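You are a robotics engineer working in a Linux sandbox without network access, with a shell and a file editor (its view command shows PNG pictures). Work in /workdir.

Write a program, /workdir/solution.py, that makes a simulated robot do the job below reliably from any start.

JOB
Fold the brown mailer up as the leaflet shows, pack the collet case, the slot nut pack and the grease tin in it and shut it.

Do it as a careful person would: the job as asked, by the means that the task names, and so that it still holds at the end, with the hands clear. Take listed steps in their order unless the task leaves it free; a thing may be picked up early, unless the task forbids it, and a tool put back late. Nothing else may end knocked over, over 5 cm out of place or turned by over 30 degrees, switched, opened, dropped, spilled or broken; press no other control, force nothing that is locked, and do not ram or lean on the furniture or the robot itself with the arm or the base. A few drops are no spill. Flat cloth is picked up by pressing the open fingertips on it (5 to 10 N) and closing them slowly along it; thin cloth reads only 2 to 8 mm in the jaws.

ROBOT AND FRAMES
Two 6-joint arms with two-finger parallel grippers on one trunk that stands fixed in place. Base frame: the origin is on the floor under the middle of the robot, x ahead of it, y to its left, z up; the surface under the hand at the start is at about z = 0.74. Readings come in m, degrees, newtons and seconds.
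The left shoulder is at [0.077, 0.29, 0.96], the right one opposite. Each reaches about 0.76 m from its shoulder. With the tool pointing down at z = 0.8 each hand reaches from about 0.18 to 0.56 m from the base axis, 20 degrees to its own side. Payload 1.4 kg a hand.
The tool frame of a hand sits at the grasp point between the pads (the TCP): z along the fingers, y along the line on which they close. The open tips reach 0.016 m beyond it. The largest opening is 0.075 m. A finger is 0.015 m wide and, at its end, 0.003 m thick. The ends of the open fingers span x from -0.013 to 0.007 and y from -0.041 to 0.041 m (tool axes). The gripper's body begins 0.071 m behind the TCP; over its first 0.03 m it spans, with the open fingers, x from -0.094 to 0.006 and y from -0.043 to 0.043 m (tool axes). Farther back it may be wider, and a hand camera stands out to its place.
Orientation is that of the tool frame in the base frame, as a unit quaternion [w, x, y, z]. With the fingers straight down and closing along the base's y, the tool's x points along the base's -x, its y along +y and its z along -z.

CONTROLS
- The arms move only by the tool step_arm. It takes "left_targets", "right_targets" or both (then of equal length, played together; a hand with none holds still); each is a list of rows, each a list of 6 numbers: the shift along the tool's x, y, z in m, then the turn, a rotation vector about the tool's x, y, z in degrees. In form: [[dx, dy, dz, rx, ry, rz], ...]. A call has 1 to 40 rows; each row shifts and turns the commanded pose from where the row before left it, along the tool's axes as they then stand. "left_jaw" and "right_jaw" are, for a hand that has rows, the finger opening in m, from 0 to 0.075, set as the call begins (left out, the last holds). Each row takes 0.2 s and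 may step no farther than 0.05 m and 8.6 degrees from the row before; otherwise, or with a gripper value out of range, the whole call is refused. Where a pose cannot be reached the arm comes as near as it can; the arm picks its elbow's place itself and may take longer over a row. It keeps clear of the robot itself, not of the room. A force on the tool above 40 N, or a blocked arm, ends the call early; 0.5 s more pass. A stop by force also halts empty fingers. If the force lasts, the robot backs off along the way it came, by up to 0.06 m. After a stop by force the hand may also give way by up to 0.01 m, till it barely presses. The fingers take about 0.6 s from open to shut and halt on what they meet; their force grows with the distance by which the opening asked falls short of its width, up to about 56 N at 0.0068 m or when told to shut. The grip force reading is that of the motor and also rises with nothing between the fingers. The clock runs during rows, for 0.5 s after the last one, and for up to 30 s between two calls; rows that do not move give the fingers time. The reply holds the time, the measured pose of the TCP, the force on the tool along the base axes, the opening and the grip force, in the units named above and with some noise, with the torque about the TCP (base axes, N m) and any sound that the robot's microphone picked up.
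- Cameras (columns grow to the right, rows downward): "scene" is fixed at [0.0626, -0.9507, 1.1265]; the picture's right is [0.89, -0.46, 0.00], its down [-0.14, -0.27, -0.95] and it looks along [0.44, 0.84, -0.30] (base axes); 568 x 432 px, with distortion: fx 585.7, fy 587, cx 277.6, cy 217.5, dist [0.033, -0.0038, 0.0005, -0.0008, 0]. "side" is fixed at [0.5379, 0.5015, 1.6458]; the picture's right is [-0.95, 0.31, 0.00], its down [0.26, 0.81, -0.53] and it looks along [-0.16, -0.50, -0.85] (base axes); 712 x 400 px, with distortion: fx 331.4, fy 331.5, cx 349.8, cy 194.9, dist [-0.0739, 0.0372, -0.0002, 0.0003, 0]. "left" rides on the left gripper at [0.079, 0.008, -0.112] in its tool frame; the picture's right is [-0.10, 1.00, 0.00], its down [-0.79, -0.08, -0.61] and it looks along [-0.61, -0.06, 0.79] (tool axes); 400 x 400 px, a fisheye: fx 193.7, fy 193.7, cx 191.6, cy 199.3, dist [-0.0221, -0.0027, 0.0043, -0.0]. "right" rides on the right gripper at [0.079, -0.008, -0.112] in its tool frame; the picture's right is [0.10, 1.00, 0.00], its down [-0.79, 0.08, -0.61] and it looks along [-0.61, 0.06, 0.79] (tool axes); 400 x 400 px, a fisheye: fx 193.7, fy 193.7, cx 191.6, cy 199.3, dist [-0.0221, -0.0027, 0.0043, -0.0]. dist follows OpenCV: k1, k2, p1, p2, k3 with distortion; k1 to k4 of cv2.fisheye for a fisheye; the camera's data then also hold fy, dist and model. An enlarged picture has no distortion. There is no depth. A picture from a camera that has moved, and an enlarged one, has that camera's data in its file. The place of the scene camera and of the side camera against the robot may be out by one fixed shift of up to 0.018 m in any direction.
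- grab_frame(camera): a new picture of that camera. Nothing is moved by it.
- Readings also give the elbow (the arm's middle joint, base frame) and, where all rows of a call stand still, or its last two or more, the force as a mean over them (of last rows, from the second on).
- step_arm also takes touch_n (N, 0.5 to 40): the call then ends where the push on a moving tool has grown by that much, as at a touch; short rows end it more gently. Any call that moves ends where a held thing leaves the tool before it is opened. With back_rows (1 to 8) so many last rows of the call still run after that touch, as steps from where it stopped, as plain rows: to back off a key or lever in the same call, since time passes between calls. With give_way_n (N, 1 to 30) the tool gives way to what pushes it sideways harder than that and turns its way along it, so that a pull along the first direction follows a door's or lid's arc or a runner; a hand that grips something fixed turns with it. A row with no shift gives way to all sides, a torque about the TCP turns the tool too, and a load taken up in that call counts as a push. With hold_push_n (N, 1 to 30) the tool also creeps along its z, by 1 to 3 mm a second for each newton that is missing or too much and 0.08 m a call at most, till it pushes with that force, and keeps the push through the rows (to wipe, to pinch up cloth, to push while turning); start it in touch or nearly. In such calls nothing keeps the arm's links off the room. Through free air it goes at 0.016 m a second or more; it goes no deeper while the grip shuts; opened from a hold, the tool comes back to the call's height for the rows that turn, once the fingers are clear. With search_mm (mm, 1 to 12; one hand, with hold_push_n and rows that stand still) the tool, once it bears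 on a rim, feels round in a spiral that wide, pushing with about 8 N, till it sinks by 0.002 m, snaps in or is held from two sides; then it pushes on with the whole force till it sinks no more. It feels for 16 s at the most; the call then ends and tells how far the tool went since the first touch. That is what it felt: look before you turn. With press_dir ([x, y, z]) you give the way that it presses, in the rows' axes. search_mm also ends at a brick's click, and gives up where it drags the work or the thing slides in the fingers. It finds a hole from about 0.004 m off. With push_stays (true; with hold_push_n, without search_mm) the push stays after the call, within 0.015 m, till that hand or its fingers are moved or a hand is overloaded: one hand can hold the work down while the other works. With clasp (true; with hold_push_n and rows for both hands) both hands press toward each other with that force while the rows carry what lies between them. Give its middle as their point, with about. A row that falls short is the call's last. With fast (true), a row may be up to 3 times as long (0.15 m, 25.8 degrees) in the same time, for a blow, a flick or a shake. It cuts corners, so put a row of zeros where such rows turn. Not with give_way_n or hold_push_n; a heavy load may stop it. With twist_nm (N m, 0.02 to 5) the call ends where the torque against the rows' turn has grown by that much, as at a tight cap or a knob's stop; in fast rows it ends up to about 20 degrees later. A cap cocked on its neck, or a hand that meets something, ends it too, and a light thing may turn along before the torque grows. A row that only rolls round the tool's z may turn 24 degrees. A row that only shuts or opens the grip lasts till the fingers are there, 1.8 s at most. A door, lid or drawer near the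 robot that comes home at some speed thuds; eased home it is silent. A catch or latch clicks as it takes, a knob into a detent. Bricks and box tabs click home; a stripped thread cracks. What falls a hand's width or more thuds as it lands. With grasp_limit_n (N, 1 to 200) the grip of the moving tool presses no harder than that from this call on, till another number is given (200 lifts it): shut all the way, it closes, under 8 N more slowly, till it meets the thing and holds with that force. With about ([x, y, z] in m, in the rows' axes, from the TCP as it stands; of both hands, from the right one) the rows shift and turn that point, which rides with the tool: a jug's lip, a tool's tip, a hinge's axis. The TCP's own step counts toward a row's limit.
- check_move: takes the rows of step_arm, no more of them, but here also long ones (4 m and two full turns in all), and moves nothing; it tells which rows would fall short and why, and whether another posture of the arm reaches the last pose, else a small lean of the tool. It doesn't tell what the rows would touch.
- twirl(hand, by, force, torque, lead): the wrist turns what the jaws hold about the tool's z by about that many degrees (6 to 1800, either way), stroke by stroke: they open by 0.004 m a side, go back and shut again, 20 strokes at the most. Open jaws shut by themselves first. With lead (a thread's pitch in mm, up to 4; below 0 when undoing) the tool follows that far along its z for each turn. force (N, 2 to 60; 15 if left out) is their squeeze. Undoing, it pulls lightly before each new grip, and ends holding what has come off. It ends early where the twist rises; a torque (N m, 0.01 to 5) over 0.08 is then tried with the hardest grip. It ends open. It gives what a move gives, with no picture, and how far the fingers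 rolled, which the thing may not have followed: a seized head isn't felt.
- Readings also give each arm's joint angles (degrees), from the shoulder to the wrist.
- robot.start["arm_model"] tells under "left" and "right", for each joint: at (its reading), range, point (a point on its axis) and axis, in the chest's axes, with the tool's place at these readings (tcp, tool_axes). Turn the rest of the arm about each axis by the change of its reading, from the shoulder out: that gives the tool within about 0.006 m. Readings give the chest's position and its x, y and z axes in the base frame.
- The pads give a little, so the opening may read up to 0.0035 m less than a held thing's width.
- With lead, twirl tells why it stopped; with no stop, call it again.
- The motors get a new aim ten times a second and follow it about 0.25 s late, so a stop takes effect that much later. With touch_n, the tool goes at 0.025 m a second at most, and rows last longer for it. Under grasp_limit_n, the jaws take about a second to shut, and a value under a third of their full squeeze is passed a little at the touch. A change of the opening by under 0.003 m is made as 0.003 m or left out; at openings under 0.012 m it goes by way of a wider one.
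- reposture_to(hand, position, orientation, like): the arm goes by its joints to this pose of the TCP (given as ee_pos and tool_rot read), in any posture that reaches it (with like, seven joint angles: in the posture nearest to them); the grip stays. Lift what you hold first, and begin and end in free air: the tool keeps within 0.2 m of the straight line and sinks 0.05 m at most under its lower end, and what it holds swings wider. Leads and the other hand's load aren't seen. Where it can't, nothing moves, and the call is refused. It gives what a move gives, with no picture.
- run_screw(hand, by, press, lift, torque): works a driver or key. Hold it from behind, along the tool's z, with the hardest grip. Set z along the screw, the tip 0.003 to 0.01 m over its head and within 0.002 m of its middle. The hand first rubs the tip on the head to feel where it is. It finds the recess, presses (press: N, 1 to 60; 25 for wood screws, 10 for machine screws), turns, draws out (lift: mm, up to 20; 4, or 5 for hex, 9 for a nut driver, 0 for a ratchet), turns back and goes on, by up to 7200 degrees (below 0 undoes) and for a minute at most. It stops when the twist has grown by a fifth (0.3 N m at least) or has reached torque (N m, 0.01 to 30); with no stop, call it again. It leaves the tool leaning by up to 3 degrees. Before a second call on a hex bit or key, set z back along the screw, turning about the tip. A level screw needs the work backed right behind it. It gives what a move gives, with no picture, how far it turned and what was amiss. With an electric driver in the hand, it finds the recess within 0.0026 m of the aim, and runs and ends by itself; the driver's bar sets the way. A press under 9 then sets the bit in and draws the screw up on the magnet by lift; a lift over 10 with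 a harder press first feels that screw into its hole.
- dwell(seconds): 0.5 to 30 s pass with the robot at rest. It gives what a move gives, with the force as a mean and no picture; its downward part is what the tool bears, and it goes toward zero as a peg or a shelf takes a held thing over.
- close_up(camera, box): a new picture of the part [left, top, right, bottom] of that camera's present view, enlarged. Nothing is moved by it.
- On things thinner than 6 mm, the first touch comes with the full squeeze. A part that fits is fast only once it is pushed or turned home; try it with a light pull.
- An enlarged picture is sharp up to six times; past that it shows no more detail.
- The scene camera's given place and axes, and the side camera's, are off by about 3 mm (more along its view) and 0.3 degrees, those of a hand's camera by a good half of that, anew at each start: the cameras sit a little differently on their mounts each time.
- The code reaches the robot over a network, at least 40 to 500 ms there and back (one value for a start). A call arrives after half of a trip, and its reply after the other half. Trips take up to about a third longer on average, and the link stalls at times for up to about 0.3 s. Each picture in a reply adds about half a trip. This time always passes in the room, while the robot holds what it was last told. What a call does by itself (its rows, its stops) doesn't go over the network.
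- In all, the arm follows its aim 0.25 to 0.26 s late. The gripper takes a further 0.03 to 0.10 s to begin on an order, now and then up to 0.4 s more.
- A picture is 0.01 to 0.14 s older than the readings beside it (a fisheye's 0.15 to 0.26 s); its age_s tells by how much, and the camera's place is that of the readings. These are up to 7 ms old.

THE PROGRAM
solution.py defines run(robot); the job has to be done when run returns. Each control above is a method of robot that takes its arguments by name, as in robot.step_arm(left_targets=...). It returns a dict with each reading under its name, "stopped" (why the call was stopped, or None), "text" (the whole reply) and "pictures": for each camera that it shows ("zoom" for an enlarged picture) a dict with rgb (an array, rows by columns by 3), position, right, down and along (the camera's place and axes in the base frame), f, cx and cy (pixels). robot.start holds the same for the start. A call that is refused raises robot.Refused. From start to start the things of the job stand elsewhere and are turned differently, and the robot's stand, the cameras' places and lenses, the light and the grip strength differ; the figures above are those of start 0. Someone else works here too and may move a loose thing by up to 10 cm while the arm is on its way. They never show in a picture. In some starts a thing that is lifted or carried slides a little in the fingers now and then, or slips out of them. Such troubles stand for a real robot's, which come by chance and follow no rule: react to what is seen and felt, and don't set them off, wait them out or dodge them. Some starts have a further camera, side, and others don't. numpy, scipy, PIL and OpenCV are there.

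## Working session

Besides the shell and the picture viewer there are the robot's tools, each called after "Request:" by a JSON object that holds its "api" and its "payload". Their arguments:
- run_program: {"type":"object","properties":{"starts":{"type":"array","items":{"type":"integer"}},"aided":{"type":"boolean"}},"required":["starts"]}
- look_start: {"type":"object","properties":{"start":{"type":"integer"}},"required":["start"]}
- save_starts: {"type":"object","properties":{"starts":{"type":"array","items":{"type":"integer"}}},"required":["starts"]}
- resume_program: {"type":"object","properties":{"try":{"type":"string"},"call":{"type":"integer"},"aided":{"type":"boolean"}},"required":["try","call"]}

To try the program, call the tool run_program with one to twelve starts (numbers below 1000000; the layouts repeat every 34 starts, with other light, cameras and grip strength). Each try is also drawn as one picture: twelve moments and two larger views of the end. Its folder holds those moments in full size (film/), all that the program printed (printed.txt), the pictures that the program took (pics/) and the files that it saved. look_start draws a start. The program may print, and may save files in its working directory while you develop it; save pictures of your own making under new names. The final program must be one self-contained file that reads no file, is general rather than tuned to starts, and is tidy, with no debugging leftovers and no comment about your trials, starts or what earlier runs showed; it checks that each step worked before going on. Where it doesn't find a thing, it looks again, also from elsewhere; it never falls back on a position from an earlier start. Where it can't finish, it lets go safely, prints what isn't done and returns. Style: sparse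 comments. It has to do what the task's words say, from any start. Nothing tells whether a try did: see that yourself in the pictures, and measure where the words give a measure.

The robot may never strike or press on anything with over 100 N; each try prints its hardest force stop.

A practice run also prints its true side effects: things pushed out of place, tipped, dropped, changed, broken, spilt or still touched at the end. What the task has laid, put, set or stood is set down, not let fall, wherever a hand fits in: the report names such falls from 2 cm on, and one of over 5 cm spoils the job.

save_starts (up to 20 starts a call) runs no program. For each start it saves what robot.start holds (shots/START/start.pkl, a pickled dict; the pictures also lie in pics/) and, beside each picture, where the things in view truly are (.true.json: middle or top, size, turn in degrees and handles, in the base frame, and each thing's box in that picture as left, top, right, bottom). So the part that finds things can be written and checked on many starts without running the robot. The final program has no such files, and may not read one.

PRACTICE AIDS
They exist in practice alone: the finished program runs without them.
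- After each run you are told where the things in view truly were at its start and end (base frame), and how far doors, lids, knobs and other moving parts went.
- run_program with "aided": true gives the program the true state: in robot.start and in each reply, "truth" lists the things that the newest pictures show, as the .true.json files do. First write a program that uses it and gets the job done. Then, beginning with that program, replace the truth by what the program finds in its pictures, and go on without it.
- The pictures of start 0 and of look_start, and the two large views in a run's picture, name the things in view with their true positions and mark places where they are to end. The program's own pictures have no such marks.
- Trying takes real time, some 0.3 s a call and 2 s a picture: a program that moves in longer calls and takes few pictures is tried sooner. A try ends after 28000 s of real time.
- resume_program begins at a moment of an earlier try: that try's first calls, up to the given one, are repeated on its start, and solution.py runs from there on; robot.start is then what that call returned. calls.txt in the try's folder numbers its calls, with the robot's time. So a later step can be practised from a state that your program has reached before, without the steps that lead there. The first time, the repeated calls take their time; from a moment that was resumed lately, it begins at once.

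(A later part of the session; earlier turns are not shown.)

```bash
cd /workdir && cat src/d_vision.py
```

```text
# ---------------------------------------------------------------- seeing
def climb(score, x, steps, halvings=4):
    """Pattern search for the highest score."""
    x = A(x, float)
    best = score(x)
    for moves in np.diag(A(steps, float))[np.flatnonzero(steps)] * .5 ** np.arange(halvings)[:, None, None]:
        for _ in range(8):
            before = best
            for move in (*moves, *-moves):
                value = score(x + move)
                if value > best:
                    x, best = x + move, value
            if best == before:
                break
    return x, best


def trace(outline, spacing):
    """Points along a closed outline, each with its outward normal."""
    points = []
    for a, b in zip(A(outline, float), np.roll(outline, -1, 0)):
        n = 1 + int(np.linalg.norm(b - a) / spacing)
        points += [(*(a + (b - a) * k / n), *unit((b - a)[::-1] * (1, -1)), k > 0) for k in range(n)]
    return A(points)


class View:
    """A hand camera's picture: its true pose, and its pixels sorted by colour."""

    def __init__(self, arm, picture):
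        self.arm, self.q, self.way, self.lens = arm, arm.q, arm.way, picture
        self.eye, self.axes = self.pose(arm.fix)
        rgb = picture['rgb'].astype('f4')
        self.warmth = rgb[..., 0] - rgb[..., 1]
        r, g, b = np.log(cv2.GaussianBlur(rgb, (0, 0), .7) + 8).transpose(2, 0, 1)
        red, blue, light = r - g, b - g, g - 4.5
        mat = (red < -.36) & (blue < -.03) & (g > 3.6)
        if mat.sum() > 2000:
            red, blue, light = red - np.median(red[mat]) - .52, blue - np.median(blue[mat]) - .23, g - np.median(g[mat])
        self.mat = (red < -.33) & (blue < -.05) & (light > -1.1)
        self.green = (red < -.13) & (blue < -.07) & (light > -1.1)
        self.card = (red > .05) & (red < .42) & (blue < -.13) & (light > -.9)
        self.colours = {'red': (red > .5) & (light > -1.3), 'blue': (blue > .13) & (red < -.1),
                        'white': (abs(red) < .13) & (abs(blue + .03) < .12) & (light > .22)}
        self.mailer = self.card.astype('f4') - self.green

    def pose(self, fix):
        p, R = true_pose(self.arm.side, self.q, self.way, fix)
        return p + R @ (self.arm.mount[0] + fix[12:15]), R @ rot(fix[15:]) @ self.arm.mount[1]

    def pixels(self, points, nudge=np.zeros(6)):
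        """Columns and rows at which world points appear, with the camera shifted and turned by `nudge`."""
        p = (points - self.eye - nudge[:3]) @ (rot(nudge[3:]) @ self.axes)
        r = np.hypot(p[..., 0], p[..., 1]) + 1e-9
        t, k = np.minimum(np.arctan2(r, p[..., 2]), 1.3), self.lens['dist']
        scale = t * np.polyval([*k[::-1], 1], t * t) / r
        return p[..., :2] * scale[..., None] * (self.lens['f'], self.lens['fy']) + (self.lens['cx'], self.lens['cy'])

    def sample(self, image, pixels):
        return map_coordinates(image.astype('f4'), (pixels[..., 1], pixels[..., 0]), order=1)

    def stencil(self, polygons):
        mask = np.zeros(self.card.shape, 'u1')
        for polygon in polygons:
            cv2.fillPoly(mask, [(polygon * 16).astype('i4')], 1, shift=4)
        return mask

    def overlap(self, image, polygons):
        return image[self.stencil(polygons) > 0].sum()


RIMS = [trace(PANELS[name][3], 7) for name in NAMES]
OWNER = np.repeat(np.arange(len(NAMES)), [len(rim) for rim in RIMS])
CUTS = np.cumsum([len(rim) for rim in RIMS])[:-1]
RIM = np.vstack(RIMS)
# Corners, the thumb notch and the tabs give no clean edge.
CLEAN = (RIM[:, 4] > 0) & ~((abs(RIM[:, 0]) < 14) & (RIM[:, 1] < -100)) & ~((abs(RIM[:, 0]) > 203) & (abs(abs(RIM[:, 1]) - 27.5) < 14))
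FACES = A([np.c_[RIM[:, :2] - RIM[:, 2:4] * inset, np.full(len(RIM), z)] for inset, z in ((0, HALF), (0, -HALF), (3, 0))])


def rims(state):
    """Points round every panel (both faces, and a little inside) for x, y, yaw and the crease angles."""
    turns, shifts = map(A, zip(*panel_frames(dict(zip(CREASES, state[3:]))).values()))
    return (np.einsum('nij,knj->kni', turns[OWNER], FACES) + shifts[OWNER]) @ Rz(state[2]).T + (*state[:2], 0)


def panels(pixels):
    return np.split(pixels[0], CUTS) + np.split(pixels[1], CUTS)


def find_edges(view, pixels, reach):
    """Rim points on the silhouette, their normals, and how far out along these the card meets green."""
    along = np.roll(pixels[0], -1, 0) - pixels[0]
    normal = along[:, ::-1] * (1, -1) / (np.linalg.norm(along, axis=1)[:, None] + 1e-9)
    depth = (pixels * normal).sum(2)
    normal *= np.where(depth[0] + depth[1] > 2 * depth[2], 1, -1)[:, None]
    face = (pixels[:2] * normal).sum(2).argmax(0)
    point = pixels[face, np.arange(len(face))]
    stencil = view.stencil(panels(pixels))
    index = np.flatnonzero(CLEAN & (view.sample(stencil, point + 2.5 * normal) + view.sample(stencil, point + 5 * normal) < .1))
    offsets = np.arange(-reach - 2.5, reach + 2.6, .5)
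    line = point[index, None] + normal[index, None] * offsets[:, None]
    warmth, card, green = (view.sample(image, line) for image in (view.warmth, view.card, view.green))
    drop = (warmth[:, 3:-7] - warmth[:, 7:-3]) * (card[:, :-10] > .5) * (green[:, 10:] > .5)
    row, at = np.arange(len(index)), drop[:, 1:-1].argmax(1) + 1
    before, peak, after = (drop[row, at + k] for k in (-1, 0, 1))
    found = peak > 7
    offset = offsets[5 + at] + .25 * np.clip((before - after) / np.minimum(before - 2 * peak + after, -1e-6), -1, 1)
    return (face[index[found]], index[found]), normal[index[found]], offset[found]


def fit_edges(views, draw, x, prior, spread, reaches=(8, 5, 3, 2, 2)):
    """Bend the parameters x, of which draw() gives the rim pixels in each view, to the edges seen."""
    x, free = A(x, float), np.flatnonzero(spread)
    stiff = 1 / A(spread, float)[free] ** 2
    for reach in reaches:
        pixels, moved = draw(x), [draw(x + step) for step in np.eye(len(x))[free] * .1]
        slopes, offsets = [], []
        for k, view in enumerate(views):
            pick, normal, offset = find_edges(view, pixels[k], reach)
            slopes.append(A([((m[k][pick] - pixels[k][pick]) * normal).sum(1) / .1 for m in moved]).T)
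            offsets.append(offset)
        J, offset, step = np.vstack(slopes), np.concatenate(offsets), np.zeros(len(free))
        for _ in range(8):
            weight = (4 / reach) ** 2 / (1 + ((offset - J @ step) / (reach / 5)) ** 2)
            information = (J.T * weight) @ J + np.diag(stiff)
            step = np.linalg.solve(information, (J.T * weight) @ offset + stiff * (prior - x)[free])
        x[free] += step
    return x, information, int((abs(offset - J @ step) < .7).sum())


def misfit(views, pixels):
    """Share of the drawn mailer that shows green."""
    drawn = [view.stencil(panels(p)) > 0 for view, p in zip(views, pixels)]
    green, card = (sum(image[mask].sum() for image, mask in zip(images, drawn))
                   for images in ([v.green for v in views], [v.card for v in views]))
    return green / (green + card + 1)


def fit_mailer(views, guess, spread, before):
    """The mailer's state that best explains the views, and the share of it that they contradict."""
    def draw(state):
        points = rims(state)
        return [view.pixels(points) for view in views]

    def score(state):
        fit = sum(view.overlap(view.mailer, panels(pixels)) for view, pixels in zip(views, draw(state)))
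        return fit - 8 * (((state - guess) / np.maximum(spread, 1)) ** 2).sum()

    steps = np.where(spread >= 4, spread, 0)
    state = climb(score, guess, steps * (np.arange(len(guess)) < 3), 2)[0]
    # A crease that was worked may have stayed as it was.
    for k in np.flatnonzero((abs(guess - before) > 25) & (steps > 0)):
        worked, expected, other = score(state), guess, state.copy()
        guess = guess.copy()
        guess[k] = other[k] = before[k]
        state, guess = (other, guess) if score(other) > worked + 100 else (state, expected)
    state = fit_edges(views, draw, climb(score, state, steps, 3)[0], guess, spread)[0]
    return state, misfit(views, draw(state))


def fit_camera(view, points):
    """Shift and turn that bring a view into line with the flat mailer, and their information matrix."""
    def draw(nudge):
        return [view.pixels(points, nudge)]

    nudge = climb(lambda x: view.overlap(view.mailer, panels(draw(x)[0])), np.zeros(6), (0, 0, 12, 3, 3, 3), 3)[0]
    nudge, information, count = fit_edges([view], draw, nudge, np.zeros(6), (25, 25, 25, 6, 6, 6), (14, 10, 6, 4, 3, 2, 2))
    return nudge, information, count > 50 and misfit([view], draw(nudge)) < .06


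def calibrate(views, state):
    """Find each arm's offsets, and the flat mailer's place, from views of it; returns the views that agree."""
    points, sights, arms = rims(state), [], list(dict.fromkeys(view.arm for view in views))
    for view in views:
        nudge, information, good = fit_camera(view, points)
        if good:
            scatter = np.linalg.inv(information) + np.diag([.5] * 3 + [.08] * 3) ** 2
            sights.append((view, view.eye + nudge[:3], rot(nudge[3:]) @ view.axes, np.linalg.inv(np.linalg.cholesky(scatter))))
    spread = np.r_[[60, 60, 15], np.tile([1.5] * 5 + [3, 4, 4, 8] + [1] * 3 + [2] * 3 + [.25] * 3, len(arms))]
    middle = A([*state[:2], 0])

    def errors(x):
        fixes, turn, out = dict(zip(arms, x[3:].reshape(-1, 18))), Rz(x[2]), []
        for view, eye, axes, weight in sights:
            p, R = view.pose(fixes[view.arm])
            error = weight @ np.r_[turn.T @ (p - middle - (*x[:2], 0)) + middle - eye, rotvec(turn.T @ R @ axes.T)]
            out.append(error / (1 + error @ error / 30) ** .25)
        return np.concatenate([*out, x / spread])

    fit = least_squares(errors, np.r_[np.zeros(3), np.concatenate([arm.fix for arm in arms])], x_scale=spread, max_nfev=20)
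    for arm, fix in zip(arms, fit.x[3:].reshape(-1, 18)):
        arm.fix = fix
    for view in views:
        view.eye, view.axes = view.pose(view.arm.fix)
    state[:3] += fit.x[:3]
    return [sight[0] for sight, error in zip(sights, fit.fun[:6 * len(sights)].reshape(-1, 6)) if error @ error < 40]


CELL = 5
GRID = np.stack(np.meshgrid(np.arange(0, 950., CELL), np.arange(-950, 750., CELL), [0.], indexing='ij'), -1)[:, :, 0]


def cells(points):
    return np.rint((points - GRID[0, 0])[..., :2] / CELL).astype('i4')


def plan_view(views, images, height=0):
    """The sum of one image of each view, as seen from above at that height."""
    return sum(view.sample(image, view.pixels(GRID + UP * height)) for view, image in zip(views, images))


def find_flat_mailer(views):
    seen = np.pad(plan_view(views, [view.card * 1. - view.mat for view in views]), 55).astype('f4')
    best = -np.inf, None
    for yaw in range(0, 360, 6):
        state = np.r_[0, 0, yaw, np.zeros(len(CREASES))]
        shape = np.zeros((111, 111), 'f4')
        for outline in np.split(rims(state)[0], CUTS):
            cv2.fillPoly(shape, [(outline[:, 1::-1] / CELL + 55.5).astype('i4')], 1)
        shape -= .5 * (cv2.dilate(shape, np.ones((9, 9))) - shape)
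        match = cv2.matchTemplate(seen, shape, cv2.TM_CCORR)
        if match.max() > best[0]:
            state[:2] = GRID.reshape(-1, 3)[match.argmax(), :2]
            best = match.max(), state
    return best[1]


class Bench:
    """The table's edges, the wall behind it, and the leaflet that leans back on its stand."""
    SHEET = A([[0, 0, 0], [0, -420, 0], [193, -420, 265], [193, 0, 265.]])
    BORDER = np.linspace(SHEET, np.roll(SHEET, -1, 0), 8, endpoint=False, axis=1).reshape(-1, 3)

    def __init__(self, views):
        mat = plan_view(views, [view.mat for view in views]) > .3 + .1 * len(views)
        x, y, _ = GRID[cv2.morphologyEx(mat.astype('u1'), cv2.MORPH_OPEN, np.ones((5, 5))) > 0].T
        if len(x) < 2000:
            raise Trouble('the table is not in sight')
        self.near, self.wall = np.percentile(x, (.3, 99.7))
        self.right, self.left = np.percentile(y, (.1, 99.8))
        paper = [view.colours['white'] + .4 * view.card - view.green for view in views]

        def score(place):
            border = self.BORDER @ Rz(place[2]).T + (*place[:2], 0)
            return sum(view.overlap(image, [view.pixels(border)]) for view, image in zip(views, paper))

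        first = max(((self.wall - depth, y, 0) for depth in (280, 220) for y in range(-450, 100, 60)), key=score)
        place = climb(score, first, (24, 24, 8))[0]
        self.corner, self.axes = A([*place[:2], 0]), Rz(place[2])

    def off_leaflet(self, points):
        depth, along, z = np.moveaxis((points - self.corner) @ self.axes, -1, 0)
        outside = A([(.73 * z - depth) * .81, abs(along + 210) - 210, z - 270])
        return np.linalg.norm(np.maximum(outside, 0), axis=0) + np.minimum(outside.max(0), 0)

    def room(self, points):
        """Distance of each point from the leaflet and the wall."""
        return np.minimum(self.off_leaflet(points), self.wall - points[..., 0])

    def on_table(self, points, margin=0):
        x, y = points[..., 0], points[..., 1]
        return (x > self.near + margin) & (x < self.wall - margin) & (y < self.left - margin) & (y > self.right + margin)


class Thing:
    """One of the things to pack: its looks, where it lies, and its berth in the mailer."""

    def __init__(self, name, colour, size, berth, tilt):
        self.name, self.colour, self.size, self.berth, self.tilt = name, colour, A(size, float), berth, tilt
        self.round = size[0] == size[1]
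        self.radius = size[0] / 2 if self.round else np.hypot(*size[:2]) / 2
        self.place, self.yaw = None, 0.
        outline = [(cos(a), sin(a)) for a in range(0, 360, 20)] if self.round else [(1, 1), (-1, 1), (-1, -1), (1, -1)]
        self.corners = A([(x / 2, y / 2, z) for z in (1, .66 * self.round) for x, y in outline]) * self.size

    def points(self):
        top = self.corners[:len(self.corners) // 2]
        return np.linspace(top, np.roll(top, 1, 0), 1 if self.round else 6).reshape(-1, 3) * (1, 1, .7) @ Rz(self.yaw).T + self.place

    def outline(self, view, x, y, yaw):
        return cv2.convexHull(view.pixels(self.corners @ Rz(yaw).T + (x, y, 0)).astype('f4'))[:, 0]

    def search(self, views, allowed):
        """Roughly where its colour shows as a patch of its own size, if anywhere."""
        def share(image, width):
            return cv2.blur(image, (width // CELL, width // CELL))

        def seen(images):
            return plan_view(views, images, self.size[2])

        bright = seen([view.green | view.card | np.any(list(view.colours.values()), 0) for view in views]) + .3
        own, blue = (seen([view.colours[colour] for view in views]) / bright for colour in (self.colour, 'blue'))
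        score = share(own, 45) - share(own, 105) - (self.colour != 'blue') * 3 * share(blue, 55)
        score[~allowed] = 0
        self.place = GRID.reshape(-1, 3)[score.argmax()] if score.max() > .07 else None

    def refine(self, views):
        """Fit its outline; False if it is not where it was thought to be."""
        images = [np.any(list(view.colours.values()), 0) + 1. * view.colours[self.colour] - 2 * (view.mat | view.card) for view in views]

        def score(x):
            return sum(view.overlap(image, [self.outline(view, *x)]) for view, image in zip(views, images))

        turns = (0,) if self.round else (0, 45, 90, 135)
        x, best = max((climb(score, (*self.place[:2], self.yaw + turn), (8, 8, 0 if self.round else 16), 5) for turn in turns), key=lambda fit: fit[1])
        masks = [view.stencil([self.outline(view, *x)]) > 0 for view in views]
        own, other = (sum(image[mask].sum() for image, mask in zip(images, masks))
                      for images in ([v.colours[self.colour] for v in views], [v.mat | v.card for v in views]))
        self.quality = own / (sum(map(np.sum, masks)) + 1), other / (sum(map(np.sum, masks)) + 1)
        if own < 20 or own < 1.5 * other:
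            return False
        self.place, self.yaw = A([*x[:2], 0]), x[2]
        return True
```

```bash
cd /workdir && cat src/f_move.py
```

```text
# ---------------------------------------------------------------- making room and bringing the mailer round
DIP = 26
BITE = 11
# Places on the flat mailer's edge that a fingertip can push, with the edge's outward direction.
EDGES = [(s * u, v, 90 - s * (90 - normal)) for s in (1, -1) for u, v, normal in (
    (204.2, 0, 0), (140, 76, 0), (140, -76, 0), (125.8, 171, 0), (128, 95.5, 60), (128, -95.5, -60), (104, 196.7, 70),
    (50, -106.6, -90), (40, 257.3, 90))]
# Where the fingers come low while folding.
LANES = [(s * u, v) for s in (1, -1) for u, v in ((235, -25), (235, 35), (170, -75), (170, 60), (160, 170), (0, 260), (110, 260))]


def clasps():
    """Pairs of edge places that face each other, with the direction from the first to the second and its skew."""
    for *a, out_a in EDGES:
        for *b, out_b in EDGES:
            way = np.degrees(np.arctan2(b[1] - a[1], b[0] - a[0]))
            skew = max(abs(wrap(way - out_b)), abs(wrap(way + 180 - out_a)))
            if skew < 24 and a != b:
                yield A([(*a, 0), (*b, 0)]), way, skew


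def distance_to(states, spots):
    """For each cell of the table, how far it is from the mailer in these states and from fingers at these spots."""
    free = np.ones(GRID.shape[:2], 'u1')
    for state in states:
        for outline in np.split(rims(state)[0], CUTS):
            cv2.fillPoly(free, [cells(outline)[:, ::-1].copy()], 0)
    for spot in spots:
        cv2.circle(free, cells(spot)[::-1].tolist(), 35 // CELL, 0, -1)
    return cv2.distanceTransform(free, cv2.DIST_L2, 5) * CELL


class Mover(Job):
    def find(self, thing, arm=None):
        """Make sure where a thing lies: from where the arm stands, else in the last views, else by looking around."""
        def seen(views):
            if thing.place is not None and thing.refine(views):
                return True
            thing.search(views, self.bench.on_table(GRID) & (self.bench.off_leaflet(GRID) > 15))
            return thing.place is not None and thing.refine(views)

        last = thing.place
        if seen([self.look(arm)] if arm else self.views):
            return
        targets = [(x, y, 0) for y in (-250, 300, 0, -450) for x in (400, 520)]
        for target in targets if last is None else [last, *targets]:
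            hand = self.left if target[1] > self.centre[1] else self.right
            poses = [self.sight(hand, target, *sight) for sight in SIGHTS]
            pose = max(poses, key=lambda pose: min(self.ease(hand, pose, floor=60), 25))
            if self.ease(hand, pose, floor=60) > 10:
                self.travel({self.other(hand): self.rest(self.other(hand))})
                self.travel({hand: pose}, rest=2)
                if seen([self.look(hand)]):
                    return
        raise Trouble(f'the {thing.name} is not to be found')

    def grasp(self, thing, place, heading, dip, height=0, push=0):
        """Jaws across a thing, the camera toward `heading`; the tool point is the middle of its underside."""
        R = askew(heading - 90, 0, heading, dip)
        at = TIP + R.T @ Rz(heading) @ A([(-15 - thing.berth[1]) * dip / DIP, 0, BITE - thing.size[2]])
        return Pose(place + UP * height, R, at, -push * UP)

    def grasp_ease(self, arm, thing, place, heading, dip):
        others = [other for other in self.things if other is not thing and other.place is not None]
        low = self.ease(arm, self.grasp(thing, place, heading, dip), jaw=thing.size[1] + 22, things=others)
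        return low if low < 0 else min(low, self.ease(arm, self.grasp(thing, place, heading, dip, 60)))

    def best_grasp(self, thing, dips, arms):
        """The arm, heading and dip that take a thing most freely, and how freely."""
        headings = range(60, 301, 20) if thing.round else (thing.yaw % 360, (thing.yaw + 180) % 360)
        options = [(arm, heading, dip) for arm in arms for heading in headings for dip in dips]
        ease, _, best = max((min(self.grasp_ease(arm, thing, thing.place, heading, dip), 22) - abs(dip - DIP) / 12 - abs(heading - 180) / 90
                             + arm.side * (thing.place[1] - 30) / 80, -k, (arm, heading, dip)) for k, (arm, heading, dip) in enumerate(options))
        return best, self.grasp_ease(best[0], thing, thing.place, *best[1:])

    def holds(self, arm, thing):
        return thing.size[1] - 4 < arm.width < thing.size[1] + 3

    def pick_up(self, thing, dips, arms, height):
        """Look at a thing from close by, take it and lift it; returns arm, heading and dip, or None if no grasp is free."""
        for _ in range(8):
            (arm, heading, dip), ease = self.best_grasp(thing, dips, arms)
            if ease < 3:
                return None
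            place, yaw, opening = thing.place, thing.yaw, thing.size[1] + 22
            self.travel({self.other(arm): self.rest(self.other(arm))})
            self.travel({arm: self.grasp(thing, place, heading, dip, 60)}, {arm: opening}, rest=2)
            self.find(thing, arm)
            turn = 0 if thing.round else wrap(2 * (thing.yaw - yaw)) / 2
            if np.linalg.norm(thing.place - place) > 15 or abs(turn) > 15:
                continue
            place, heading = thing.place, heading + turn
            self.rig.move(arm, self.grasp(thing, place, heading, dip, 28), speed=60, rest=0)
            self.rig.settle(arm)
            if self.rig.move(arm, self.grasp(thing, place, heading, dip), speed=30):
                self.rig.grip(arm, thing.size[1] - 4.5, 5)
                if self.holds(arm, thing) and self.rig.move(arm, self.grasp(thing, place, heading, dip, height), speed=60) and self.holds(arm, thing):
                    return arm, heading, dip
            self.rig.grip(arm, 75)
            self.rig.move(arm, self.grasp(thing, place, heading, dip, 70), speed=60, rest=2)
            self.find(thing, arm)
        raise Trouble(f'the {thing.name} cannot be picked up')

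    def park(self, thing, now, later):
        """Set a thing down where it is out of the way now and, if it can be, later as well."""
        held = self.pick_up(thing, (DIP, 38, 12, 0, -15), self.arms, 40)
        if not held:
            raise Trouble(f'the {thing.name} is out of reach')
        arm, heading, dip = held
        start, apart = thing.place, np.full(now.shape, 130.)
        for other in self.things:
            if other is not thing and other.place is not None:
                apart = np.minimum(apart, np.linalg.norm(GRID - other.place, axis=2))
        merit = np.minimum(later, 75) + apart / 3 - np.linalg.norm(GRID - start, axis=2) / 25 + np.minimum(self.bench.room(GRID), 130) / 6
        merit[(now < thing.radius + 18) | (apart < 85) | ~self.bench.on_table(GRID, thing.radius + 15)] = -np.inf
        spots, merit = GRID[::4, ::4].reshape(-1, 3), merit[::4, ::4].ravel()
        order = np.argsort(-merit)[:np.isfinite(merit).sum()]
        choices = ((spot, turn, bow) for spot in spots[order] for turn in (180, 180 - 35 * arm.side, 180 - 70 * arm.side, 180 + 35 * arm.side)
                   if min(self.grasp_ease(arm, thing, spot, turn, d) for d in (dip, DIP)) > 14 for bow in (0, 50, 100))
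        for spot, turn, bow in choices:
            way = [self.grasp(thing, start + (spot - start) * s - ALONG * bow * sin(180 * s ** .6), heading + (turn - heading) * s, dip, 40)
                   for s in np.linspace(0, 1, 10)[1:]]
            if min(self.ease(arm, pose, jaw=thing.size[1]) for pose in way) > 2 and self.bench.room(A([pose.place for pose in way])).min() > thing.radius:
                break
        else:
            spot, turn, way = start, heading, [self.grasp(thing, start, heading, dip, 40)]
        if self.rig.move(arm, *way, self.grasp(thing, spot, turn, dip, 12), speed=90, rest=0) and self.holds(arm, thing):
            self.rig.move(arm, self.grasp(thing, spot, turn, dip), self.grasp(thing, spot, turn, dip, 0, 3), speed=25)
            self.rig.move(arm, self.grasp(thing, spot, turn, dip), jaw=thing.size[1] + 16, rest=3)
            thing.place, thing.yaw = spot, turn
        self.shift(arm, UP * 60, speed=60, rest=2)
        self.find(thing, arm)
        if spot is start:
            raise Trouble(f'there is no room to put the {thing.name} aside')

    def clear(self, now, later):
        """Move aside whatever lies in the area needed now; True if anything had to be moved."""
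        moved = False
        for _ in range(8):
            blocking = [thing for thing in self.things if now[tuple(cells(thing.place))] < thing.radius + 6]
            if not blocking:
                return moved
            self.park(max(blocking, key=lambda thing: self.best_grasp(thing, (DIP, 12), self.arms)[1]), now, later)
            moved = True
        raise Trouble('the things cannot be got out of the way')

    def pad(self, arm, clasp, state, dip, gap=0, height=0, down=0., squeeze=0., pull=NO_FORCE):
        """The outer finger's pad against the flat mailer's edge."""
        (spots, way, _), axes = clasp, Rz(state[2])
        R, inward = askew(way + 90 + 90 * arm.side, 7, way - 90, dip), arm.side * unit(spots[1] - spots[0])
        place = (*state[:2], height) + axes @ (spots[self.arms.index(arm)] - inward * gap)
        return Pose(place, axes @ R, fingertip(R, -inward, 75), axes @ inward * squeeze + pull - down * UP)

    def stroke(self, clasp, path):
        """How far along a path this clasp can take the mailer, and each hand's dip."""
        def reach(arm, dip):
            for k, state in enumerate(path):
                pose = self.pad(arm, clasp, state, dip, 8)
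                if abs(wrap(state[2] + clasp[1] + 90)) > 48 or not self.bench.on_table(pose.place, 12) or self.ease(arm, pose) < 9:
                    return k
            return len(path)

        best = [max((reach(arm, dip), -dip) for dip in (3, 14, 26)) for arm in self.arms]
        return min(best)[0] - 1, [-dip for _, dip in best]

    def routes(self, goal):
        """Ways to the goal on which the mailer clears the leaflet and the wall, the shortest first."""
        def middle(state):
            return A([*(state[:2] + (Rz(state[2]) @ MIDDLE)[:2]), state[2]])

        def room(path):
            return min(self.bench.room(outline @ Rz(yaw).T + (x, y, 0)).min() for x, y, yaw in path)

        outline, start, end = rims(flat(0, 0, 0))[0][::4], middle(self.state), middle(goal)
        end[2] = start[2] + wrap(end[2] - start[2])
        turns = [start[:2], end[:2], *((x, end[1] + y) for x in np.minimum((400, 440), self.bench.wall - 238) for y in (-40, 0, 40, 80, 120))]
        ways = [[start, end], *([start, (*turn, start[2]), (*turn, end[2]), end] for turn in turns)]
        ways += [[start, (*turn, (start[2] + end[2]) / 2), end] for turn in turns[2:]]
        paths = []
        for way in map(A, ways):
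            path = [start]
            for a, b in zip(way, way[1:]):
                path += list(np.linspace(a, b, 1 + int(np.ceil(np.linalg.norm((b - a) / (25, 25, 7)))))[1:])
            paths.append(A([(*(point[:2] - (Rz(point[2]) @ MIDDLE)[:2]), point[2]) for point in path]))
        least = min(room(paths[0][[0, -1]]) - 2, 10)
        return sorted((path for path in paths if room(path) > least), key=len)

    def plan(self, goal):
        """The strokes that bring the mailer to its goal: each a clasp, the dips and a path."""
        plans = []
        for path in self.routes(goal):
            strokes = []
            while len(path) > 1:
                _, (steps, dips), clasp = max(((found[0] - clasp[2] / 12 + 3 * (found[0] == len(path) - 1), found, clasp) for clasp in clasps()
                                               for found in [self.stroke(clasp, path)]), key=lambda choice: (choice[1][0] > 0, choice[0]))
                if steps < 1:
                    break
                strokes.append((clasp, dips, path[:steps + 1]))
                path = path[steps:]
            else:
                plans.append(strokes)
                if len(strokes) == 1 or len(plans) == 3:
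                    break
        if not plans:
            raise Trouble('the mailer cannot be brought within reach')
        return min(plans, key=len)

    def drag(self, clasp, dips, path):
        """Clasp the flat mailer between two finger pads and slide it along a path."""
        def hands(state, *how, pulls=(NO_FORCE, NO_FORCE)):
            return {arm: self.pad(arm, clasp, state, dip, *how, pull=pull) for arm, dip, pull in zip(self.arms, dips, pulls)}

        def through(*stages, **options):
            return self.rig.lines({arm: [stage[arm] for stage in stages] for arm in self.arms}, **options)

        here, end = path[0], path[-1]
        self.travel(hands(here, 9, 45), {arm: 75 for arm in self.arms})
        through(hands(here, 9, 10), rest=0)
        through(hands(here, 9, 0), hands(here, 9, 0, 3), speed=25)
        through(hands(here, 0, 0, 3, 2), hands(here, 0, 0, 2, 6), speed=25)
        stages = [hands(here, 0, 0, .8, 6)]
        for a, b in zip(path, path[1:]):
            steps = (*(b - a)[:2], 0) + clasp[0] @ (Rz(b[2]) - Rz(a[2])).T
            stages.append(hands(b, 0, 0, .8, 6, pulls=[.8 * step / (np.linalg.norm(step) + 2) for step in steps]))
        through(*stages, speed=60, rest=2)
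        through(hands(end, 0, 2, 0, 1), hands(end, 10, 4), hands(end, 14, 45), speed=50)
        self.locate(np.r_[end, self.state[3:]])

    def stations(self):
        """Where the mailer is to lie while its long walls are raised, for its ears and sides, and for packing."""
        near, (depth, edge, _) = self.bench.near, self.bench.corner
        first = min(max(np.clip(depth - 75, 378, 392), near + 90), self.bench.wall - 268)
        y = np.clip(edge + np.interp(depth - first, (60, 100), (240, 160)), 30, 75)
        return A([first, y, -90]), A([max(np.clip(depth - 75, 348, 385), near + 80), y, -92]), A([392, min(y, 45), -90])

    def near(self, goal):
        return (abs(wrap(self.state[:3] - goal)) < (7, 15, 3)).all() and abs(self.state[:2] - goal[:2]).max() < 15

    def square_up(self, goal):
        """Slide the mailer, its long walls raised, by the ends of its flat sides."""
        for _ in range(3):
            if self.near(goal):
                return
            self.drag((A([(-204.2, 0, 0), (204.2, 0, 0)]), 0, 0), (3, 3), np.linspace(self.state[:3], goal, 4))
            self.inspect()

    def arrange(self):
        """Bring the mailer before the robot with its lid away from it, and put the things out of the way."""
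        goal, second, _ = self.stations()
        lanes = [(x, y, 0) + Rz(yaw) @ (u, v, 0) for x, y, yaw in (goal, second) for u, v in LANES]
        for _ in range(16):
            if self.near(goal):
                self.work_area = distance_to([self.state, flat(*second)], lanes)
                if not self.clear(self.work_area, self.work_area):
                    return
            else:
                strokes = self.plan(goal)
                areas = [([flat(*state) for state in path], [self.pad(arm, clasp, state, 0, 8).place for state in path for arm in self.arms])
                         for clasp, _, path in strokes]
                later = distance_to(sum((area[0] for area in areas), [flat(*second)]), sum((area[1] for area in areas), lanes))
                if not self.clear(distance_to(*areas[0]), later):
                    self.drag(*strokes[0])
            self.inspect()
            for thing in self.things:
                self.find(thing)
        raise Trouble('the mailer cannot be brought into place')
```

```bash
cd /workdir && cat src/g_fold.py
```

```text
# ---------------------------------------------------------------- folding
class Folder(Mover):
    def hold(self, arm, u, v, R, force=14, over=45):
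        """Press the card to the table with shut fingertips."""
        def pose(height, push=0):
            return self.at(arm, (u, v, height), R, CORNER, -push * UP)

        self.travel({arm: pose(over)}, {arm: 0})
        self.rig.move(arm, pose(14), rest=0)
        self.rig.move(arm, pose(3), pose(3, 3), pose(3, force), speed=25)

    def unhold(self, arm, by=45):
        self.shift(arm, UP * by, rest=0)

    def prise(self, arm, edge, length, R, angle, moment=110, press=6, jaw=75, give=12):
        """Lift a flat flap by friction, a fingertip pushing on its free edge."""
        edge, at = A([*edge, 0.]), fingertip(R, -ALONG, jaw)
        crease = edge + ALONG * length

        def lying(gap, height=0, inward=0, down=0):
            return self.at(arm, edge - ALONG * gap + UP * height, R, at, ALONG * inward - UP * down)

        def arc(a, radius=length, press=0., turn=0.):
            out, up = UP * sin(a) - ALONG * cos(a), UP * cos(a) + ALONG * sin(a)
            return self.at(arm, crease + out * radius, R, at, turn * up - press * out)

        self.travel({arm: lying(12, 35)}, {arm: jaw})
        self.rig.move(arm, lying(12, 10), rest=0)
        self.rig.move(arm, lying(12), lying(11, 0, 0, 3.5), lying(0, 0, 2, 3.5), lying(0, 0, press + 1, 3), speed=25)
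        self.rig.move(arm, *(arc(a, length, press, moment / length * min(1, a / give)) for a in np.arange(8, angle + 1, 8)), speed=40, rest=1)
        off = self.local(arm, at) - crease
        now = np.degrees(np.arctan2(off[2], -off[0]))
        tell(self, f'prised {now:.0f} r{np.hypot(off[0], off[2]):.0f}', arm, at)
        self.rig.move(arm, arc(now - 3), arc(now - 10, length + 16), speed=40)
        tell(self, f'let go', arm, at)

    def fork(self, panel, angles, spot, skew, push=0, down=0, shift=(0, 0, 0)):
        """The left jaws on both faces of a flap, the fingers turned by `skew` in its plane."""
        pose = self.on_panel(self.left, panel, angles, (*spot, 0), aim((cos(skew), sin(skew), 0), A([0, -1, 0])), TIP, UP * push)
        pose.place += self.axes @ shift
        pose.push -= UP * down
        return pose

    def wing_fork(self, back, lid, wing, *how, **more):
        return self.fork('wingL', {'back': back, 'lid': lid, 'wingL': wing}, (-102, 160), *how, **more)

    def ear_fork(self, front, ear, *how, **more):
        return self.fork('front earL', {'front': front, 'front earL': ear}, (-108, -79), *how, **more)

    def pinch(self, fork):
        """Slip one finger under a prised flap and shut the other on it."""
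        rig, arm = self.rig, self.left
        self.shift(arm, (-20, 0, 20))
        rig.swing({arm: fork((-40, 0, 30))}, {arm: 24})
        rig.move(arm, fork((-40, 0, 3)), speed=40)
        rig.settle(arm)
        rig.move(arm, fork((0, 0, 1)), speed=40)
        rig.grip(arm, 0)
        tell(self, 'shut', arm)

    def raise_front(self):
        rig, L, R = self.rig, self.left, self.right
        self.hold(R, -30, 15, lean(185, 38, 185), 16)
        self.prise(L, (-140, -75), 50, askew(180, 11, -90, 3), 40, 55, 4.5)
        self.pinch(lambda shift: self.ear_fork(0, 35, 6, shift=shift))
        rig.move(L, *(self.ear_fork(*p) for p in ((40, 34, 22), (70, 26, 42), (100, 6, 56), (120, 0, 58), (143, -3, 58, 0, 2))), speed=50)
        tell(self, 'over', L)
        rig.wait(8)
        rig.move(L, self.ear_fork(110, 0, 58), self.ear_fork(86, 0, 58), speed=50)
        rig.grip(L, 30)
        self.shift(L, (-35, 0, 55))
        self.unhold(R)
        tell(self, 'out', L)

    def raise_back(self):
        rig, L, R = self.rig, self.left, self.right
        self.hold(R, -45, 162, lean(232, 36, -80), 13)
        self.prise(L, (-125.8, 168), 44, askew(180, 13, -90, 22), 40)
        self.pinch(lambda shift: self.wing_fork(0, 0, 33, 20, shift=shift))
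        self.unhold(R, 80)
        self.hold(R, -50, 0, lean(188, 45, 195), 14, 70)
        rig.move(L, *(self.wing_fork(*p) for p in ((25, 3, 25, 5, 2), (60, 4, 15, -15, 2), (84, 4, 5, -23, 1.5), (84, 4, 5, -23, 1, 3.5))), speed=50)
        tell(self, 'up', L)
        self.shift(R, (0, 0, 30), (-170, -20, 30), rest=0)
        tell(self, 'free', L)
        rig.move(L, *(self.wing_fork(*p) for p in ((100, 4, 0, -27, 1, 4), (115, 2, -3, -27, 0, 4), (128, 3, -5, -27, 0, 4),
                                                   (141, 4, -5, -27, 0, 5))), speed=50)
        tell(self, 'over', L)
        rig.wait(8)
        rig.move(L, *(self.wing_fork(*p) for p in ((120, 0, -5, -27, 0, 2), (100, 0, -3, -27, 0, 1), (88, -2, 0, -27))), speed=50)
        rig.grip(L, 30)
        self.shift(L, (-60, -10, 25))
        tell(self, 'out', L)

    def hold_base(self, arm):
        self.hold(arm, -24, 3, lean(188, 44, 183), 11, 85)

    def fold_ear(self, arm, wall):
        """Push an ear round to its stop with the fingertips, so that it comes to rest near square."""
        s, name = (1 if wall == 'back' else -1), wall + ' earL'

        def pose(a, push=0., beyond=0, lift=0):
            late = np.clip((a - 30) / 50, 0, 1)
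            turn, shift = panel_frames({wall: 82 + 8 * late, name: a})[name]
            if s > 0:
                R, at, radius = lean(230 - 10 * late, 50 + 5 * late, 302 + 8 * late), TIP + (1 - late) * A([7, 0, -16]), 49 - 13 * late
            else:
                R, at, radius = lean(185, 45, 190), TIP, 36
            place = turn @ (-90 - radius - beyond, s * (75 - 6 * late), -2 - 3 * late) + shift + UP * lift
            return self.at(arm, place, R, at, turn @ (.8 * push * (1 - late) * (s > 0), 0, push))

        gap = -3 if s > 0 else -20
        self.travel({arm: pose(gap, 0, 30, 60)}, {arm: 0})
        self.rig.move(arm, pose(gap, 0, 30), pose(gap, 0, 8), speed=60)
        tell(self, 'behind', arm)
        for step in ((0, .5), (30, 1), (60, 1.5), (90, 1.5), (115, 1.5), (142, 1.5)):
            self.rig.move(arm, pose(*step), speed=50)
            tell(self, f'{step}', arm)
        self.rig.wait(8)
        self.rig.move(arm, pose(130), pose(100), pose(70), pose(60, 0, 40, 20), pose(60, 0, 50, 70), speed=60)
        tell(self, 'out', arm)

    def erect(self):
        """Folding the ears has leant both walls outward: nudge them upright again."""
        L, R = self.rig.arms
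        hook, poke = lean(195, 66, 195), lean(180, 25, 180)

        def stage(u, v, front, height=40):
            return (self.at(L, (u, v, 114), hook, fingertip(hook, A([0, 1, 0]), 75) * [0, 1, 1]),
                    self.at(R, (-55, front, height), poke, fingertip(poke, A([0, -1, 0]), 50) * [0, 1, 1]))

        self.travel(dict(zip((L, R), stage(-165, 118, -82, 90))), {L: 75, R: 50})
        for stages in ([(-108, 118, -82), (-108, 50, -55)], [(-108, 75, -70), (-108, 100, -82), (-165, 100, -82, 90)]):
            self.rig.lines(dict(zip((L, R), zip(*(stage(*s) for s in stages)))), speed=60)
            tell(self, 'erect', L)

    def hook(self, arm, u, v):
        """A fingertip behind the lid's wing."""
        R = lean(195, 66, 195)
        return self.at(arm, (u, v, 114), R, fingertip(R, A([0, 1, 0]), 75) * [0, 1, 1])

    def leave_base(self, arm):
        self.shift(arm, (0, 0, 40), (-60, 0, 50), (-90, 0, 10), rest=0)

    def on_side(self, arm, outer, top, inner, R, jaw, push=0., reach=33, lift=0, finger=ALONG):
        """A fingertip on the outer face of a side's inner wall."""
        return self.on_panel(arm, 'innerL', {'outerL': outer, 'topL': top, 'innerL': inner}, (-153.1 - reach, -3, lift - 3),
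                             R, fingertip(R, finger, jaw) * [0, 1, 1], UP * push, True)

    def lift_side(self, arm):
        """Get one finger under a flat side and crease it up far enough for the shut fingers."""
        def scoop(outer, reach, lift=0, push=0):
            return self.on_side(arm, outer, outer / 10, outer / 10, Rz(24) @ askew(180, 52, -90, 8), 32, push, reach, lift, -ALONG)

        self.prise(arm, (-204.2, 0), 54, Rz(10) @ askew(180, 11, -90, 8), 56, 125, 7, 52, 24)
        self.shift(arm, (-20, 0, 5))
        self.rig.swing({arm: scoop(0, 72, 35)}, {arm: 32})
        self.rig.move(arm, scoop(0, 68, 14), scoop(0, 64, 4), speed=25)
        self.rig.settle(arm)
        self.rig.move(arm, scoop(0, 44, 4), scoop(3, 37), speed=30)
        tell(self, 'under', arm, scoop(0, 0).at * [1, arm.side, 1])
        if self.local(arm, scoop(0, 0).at * [1, arm.side, 1])[0] < -199:
            raise Trouble('no scoop')
        self.rig.move(arm, scoop(20, 35, 0, 1), scoop(40, 35, 0, 1), scoop(60, 35, 0, 1), scoop(40, 35), scoop(20, 37), scoop(10, 70), speed=55)

    def clamp(self, arm, u, z, down=0):
        return self.at(arm, (u, -2, z), askew(180, 0, -90, 36), TIP, -down * UP)

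    def lock_side(self, arm):
        """Squeeze a rolled side together and drag its tabs into the slots, then press them home from above."""
        rig, clicks = self.rig, self.rig.clicks
        rig.move(arm, self.clamp(arm, -80, 18), jaw=34, speed=30, rest=2)
        tell(self, 'near', arm)
        for height in (22, 14, 18):
            rig.move(arm, self.clamp(arm, -89, height), jaw=2, speed=30, rest=4)
            tell(self, 'shut', arm)
            if arm.width < 10.5:
                break
            rig.move(arm, self.clamp(arm, -84, 14), jaw=24, speed=30, rest=2)
        rig.grip(arm, arm.width + .7, 6)
        tell(self, f'eased {rig.reading[arm.name + "_gripper_force"]}', arm)
        for _ in range(2):
            if rig.move(arm, *(self.clamp(arm, -89, height - sink, push) for sink, push in ((0, 5), (3, 9), (7, 11))), speed=15, rest=2):
                break
        tell(self, f'slid {rig.reading[arm.name + "_gripper_force"]}', arm)
        if rig.clicks < clicks + 2:
            u = self.local(arm)[0]
            rig.move(arm, self.clamp(arm, u, 14), jaw=17, speed=30, rest=2)
            tell(self, 'open', arm)
            u = self.local(arm)[0]
            rig.move(arm, self.clamp(arm, u, 72), speed=60)
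            tell(self, 'up', arm)
            rig.grip(arm, 0)
            rig.settle(arm)
            for step in ((60, 0), (58, 5), (58, 12), (57, 20)):
                rig.move(arm, self.clamp(arm, u + 1.5, *step), speed=20)
                tell(self, f'press {step}', arm)
            rig.move(arm, self.clamp(arm, u, 57), self.clamp(arm, u, 70), speed=40)
            rig.grip(arm, 26)
            rig.move(arm, self.clamp(arm, u, 16), speed=60)
        if rig.clicks < clicks + 2:
            raise Trouble('the tabs of a side wall do not go into their slots')

    def roll_side(self, arm, first):
        """Sweep a side up, roll its inner wall over the ears and press its tabs into the slots."""
        def pose(outer, top, inner, tilt, dip, jaw, push=0., reach=33, inward=0):
            pose = self.on_side(arm, outer, top, inner, Rz(np.interp(outer, (25, 70), (24, 0))) @ Ry(-tilt) @ askew(180, 0, -90, dip), jaw, push, reach)
            pose.push += self.axes @ ALONG * arm.side * inward
            return pose

        def through(*steps):
            self.rig.move(arm, *(pose(*step) for step in steps), jaw=steps[-1][5], speed=50)
            tell(self, f'{steps[-1]}', arm, pose(*steps[-1]).at * [1, arm.side, 1])

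        other = self.other(arm)
        through((8, 0, 0, 54, 9, 0, 0, 70), (8, 0, 0, 54, 9, 0), (25, 5, 5, 54, 12, 0, .5), (45, 10, 6, 48, 22, 0, 1))
        through((70, 16, 8, 33, 32, 12, 1))
        through((90, 20, 10, 20, 36, 26, 1.5))
        through((90, 38, 17, 12, 38, 44, 3, 28))
        if first:
            self.leave_base(other)
            self.rig.swing({other: self.hook(other, -165, 118)}, {other: 75})
            self.rig.move(other, self.hook(other, -108, 118), self.hook(other, -108, 52), speed=60)
            tell(self, 'hooked', other)
        through((90, 66, 17, 8, 38, 44, 3.5, 26, 1.2))
        through((90, 82, 22, 4, 38, 44, 4, 28, 1.5), (90, 86, 42, 0, 38, 44, 3.5, 34, 1.5), (90, 88, 58, 0, 36, 44, 3, 42, 1))
        self.lock_side(arm)
        if first:
            self.rig.move(other, self.hook(other, -108, 80), self.hook(other, -175, 80), speed=60)
            self.rig.move(arm, self.clamp(arm, -90, self.local(arm)[2], 11), jaw=3, speed=30)
        tell(self, 'out', arm)

    def carry_box(self, goal):
        """Both hands hold the side walls and slide the box."""
        def hands(*places, **options):
            self.rig.lines({arm: [self.clamp(arm, *place) for place in places] for arm in self.arms}, **options)

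        hands((-90, 12), jaws={arm: 4 for arm in self.arms}, speed=30, rest=4)
        self.locate(np.r_[goal, self.state[3:]])
        hands((-90, 13), speed=30, rest=2)
        hands((-90, 12), jaws={arm: 40 for arm in self.arms}, rest=4)
        for arm in self.arms:
            self.shift(arm, (0, -10, 80))

    def fold_front(self):
        self.raise_front()
        self.inspect({'front': (82, 12), 'front earL': (0, 10)})

    def fold_back(self):
        self.raise_back()
        self.inspect({'back': (81, 12), 'lid': (0, 6), 'wingL': (0, 10)})

    def fold_ears(self):
        self.square_up(self.stations()[1])
        for arm in self.arms:
            other, end = self.other(arm), END[arm.side]
            self.hold_base(other)
            self.fold_ear(arm, 'back')
            self.fold_ear(arm, 'front')
            self.leave_base(other)
            self.inspect({'back': (74, 6), 'front': (77, 6), 'back ear' + end: (80, 10), 'front ear' + end: (83, 10)})
        self.erect()
        self.inspect({'back': (81, 6), 'front': (82, 6)})

    def fold_sides(self):
        L, R = self.arms
        self.hold_base(L)
        self.lift_side(R)
        self.roll_side(R, True)
        self.inspect({'back': (87, 4), 'front': (87, 4), 'front earR': (90, 0), 'back earR': (90, 0),
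                      'outerR': (90, 2), 'topR': (81, 0), 'innerR': (99, 0)}, [L])
        self.lift_side(L)
        self.roll_side(L, False)
        self.carry_box(self.stations()[2])
        self.inspect({'back': (89, 3), 'front': (89, 3), 'front earL': (90, 0), 'back earL': (90, 0),
                      'outerL': (90, 2), 'topL': (81, 0), 'innerL': (99, 0)})
```

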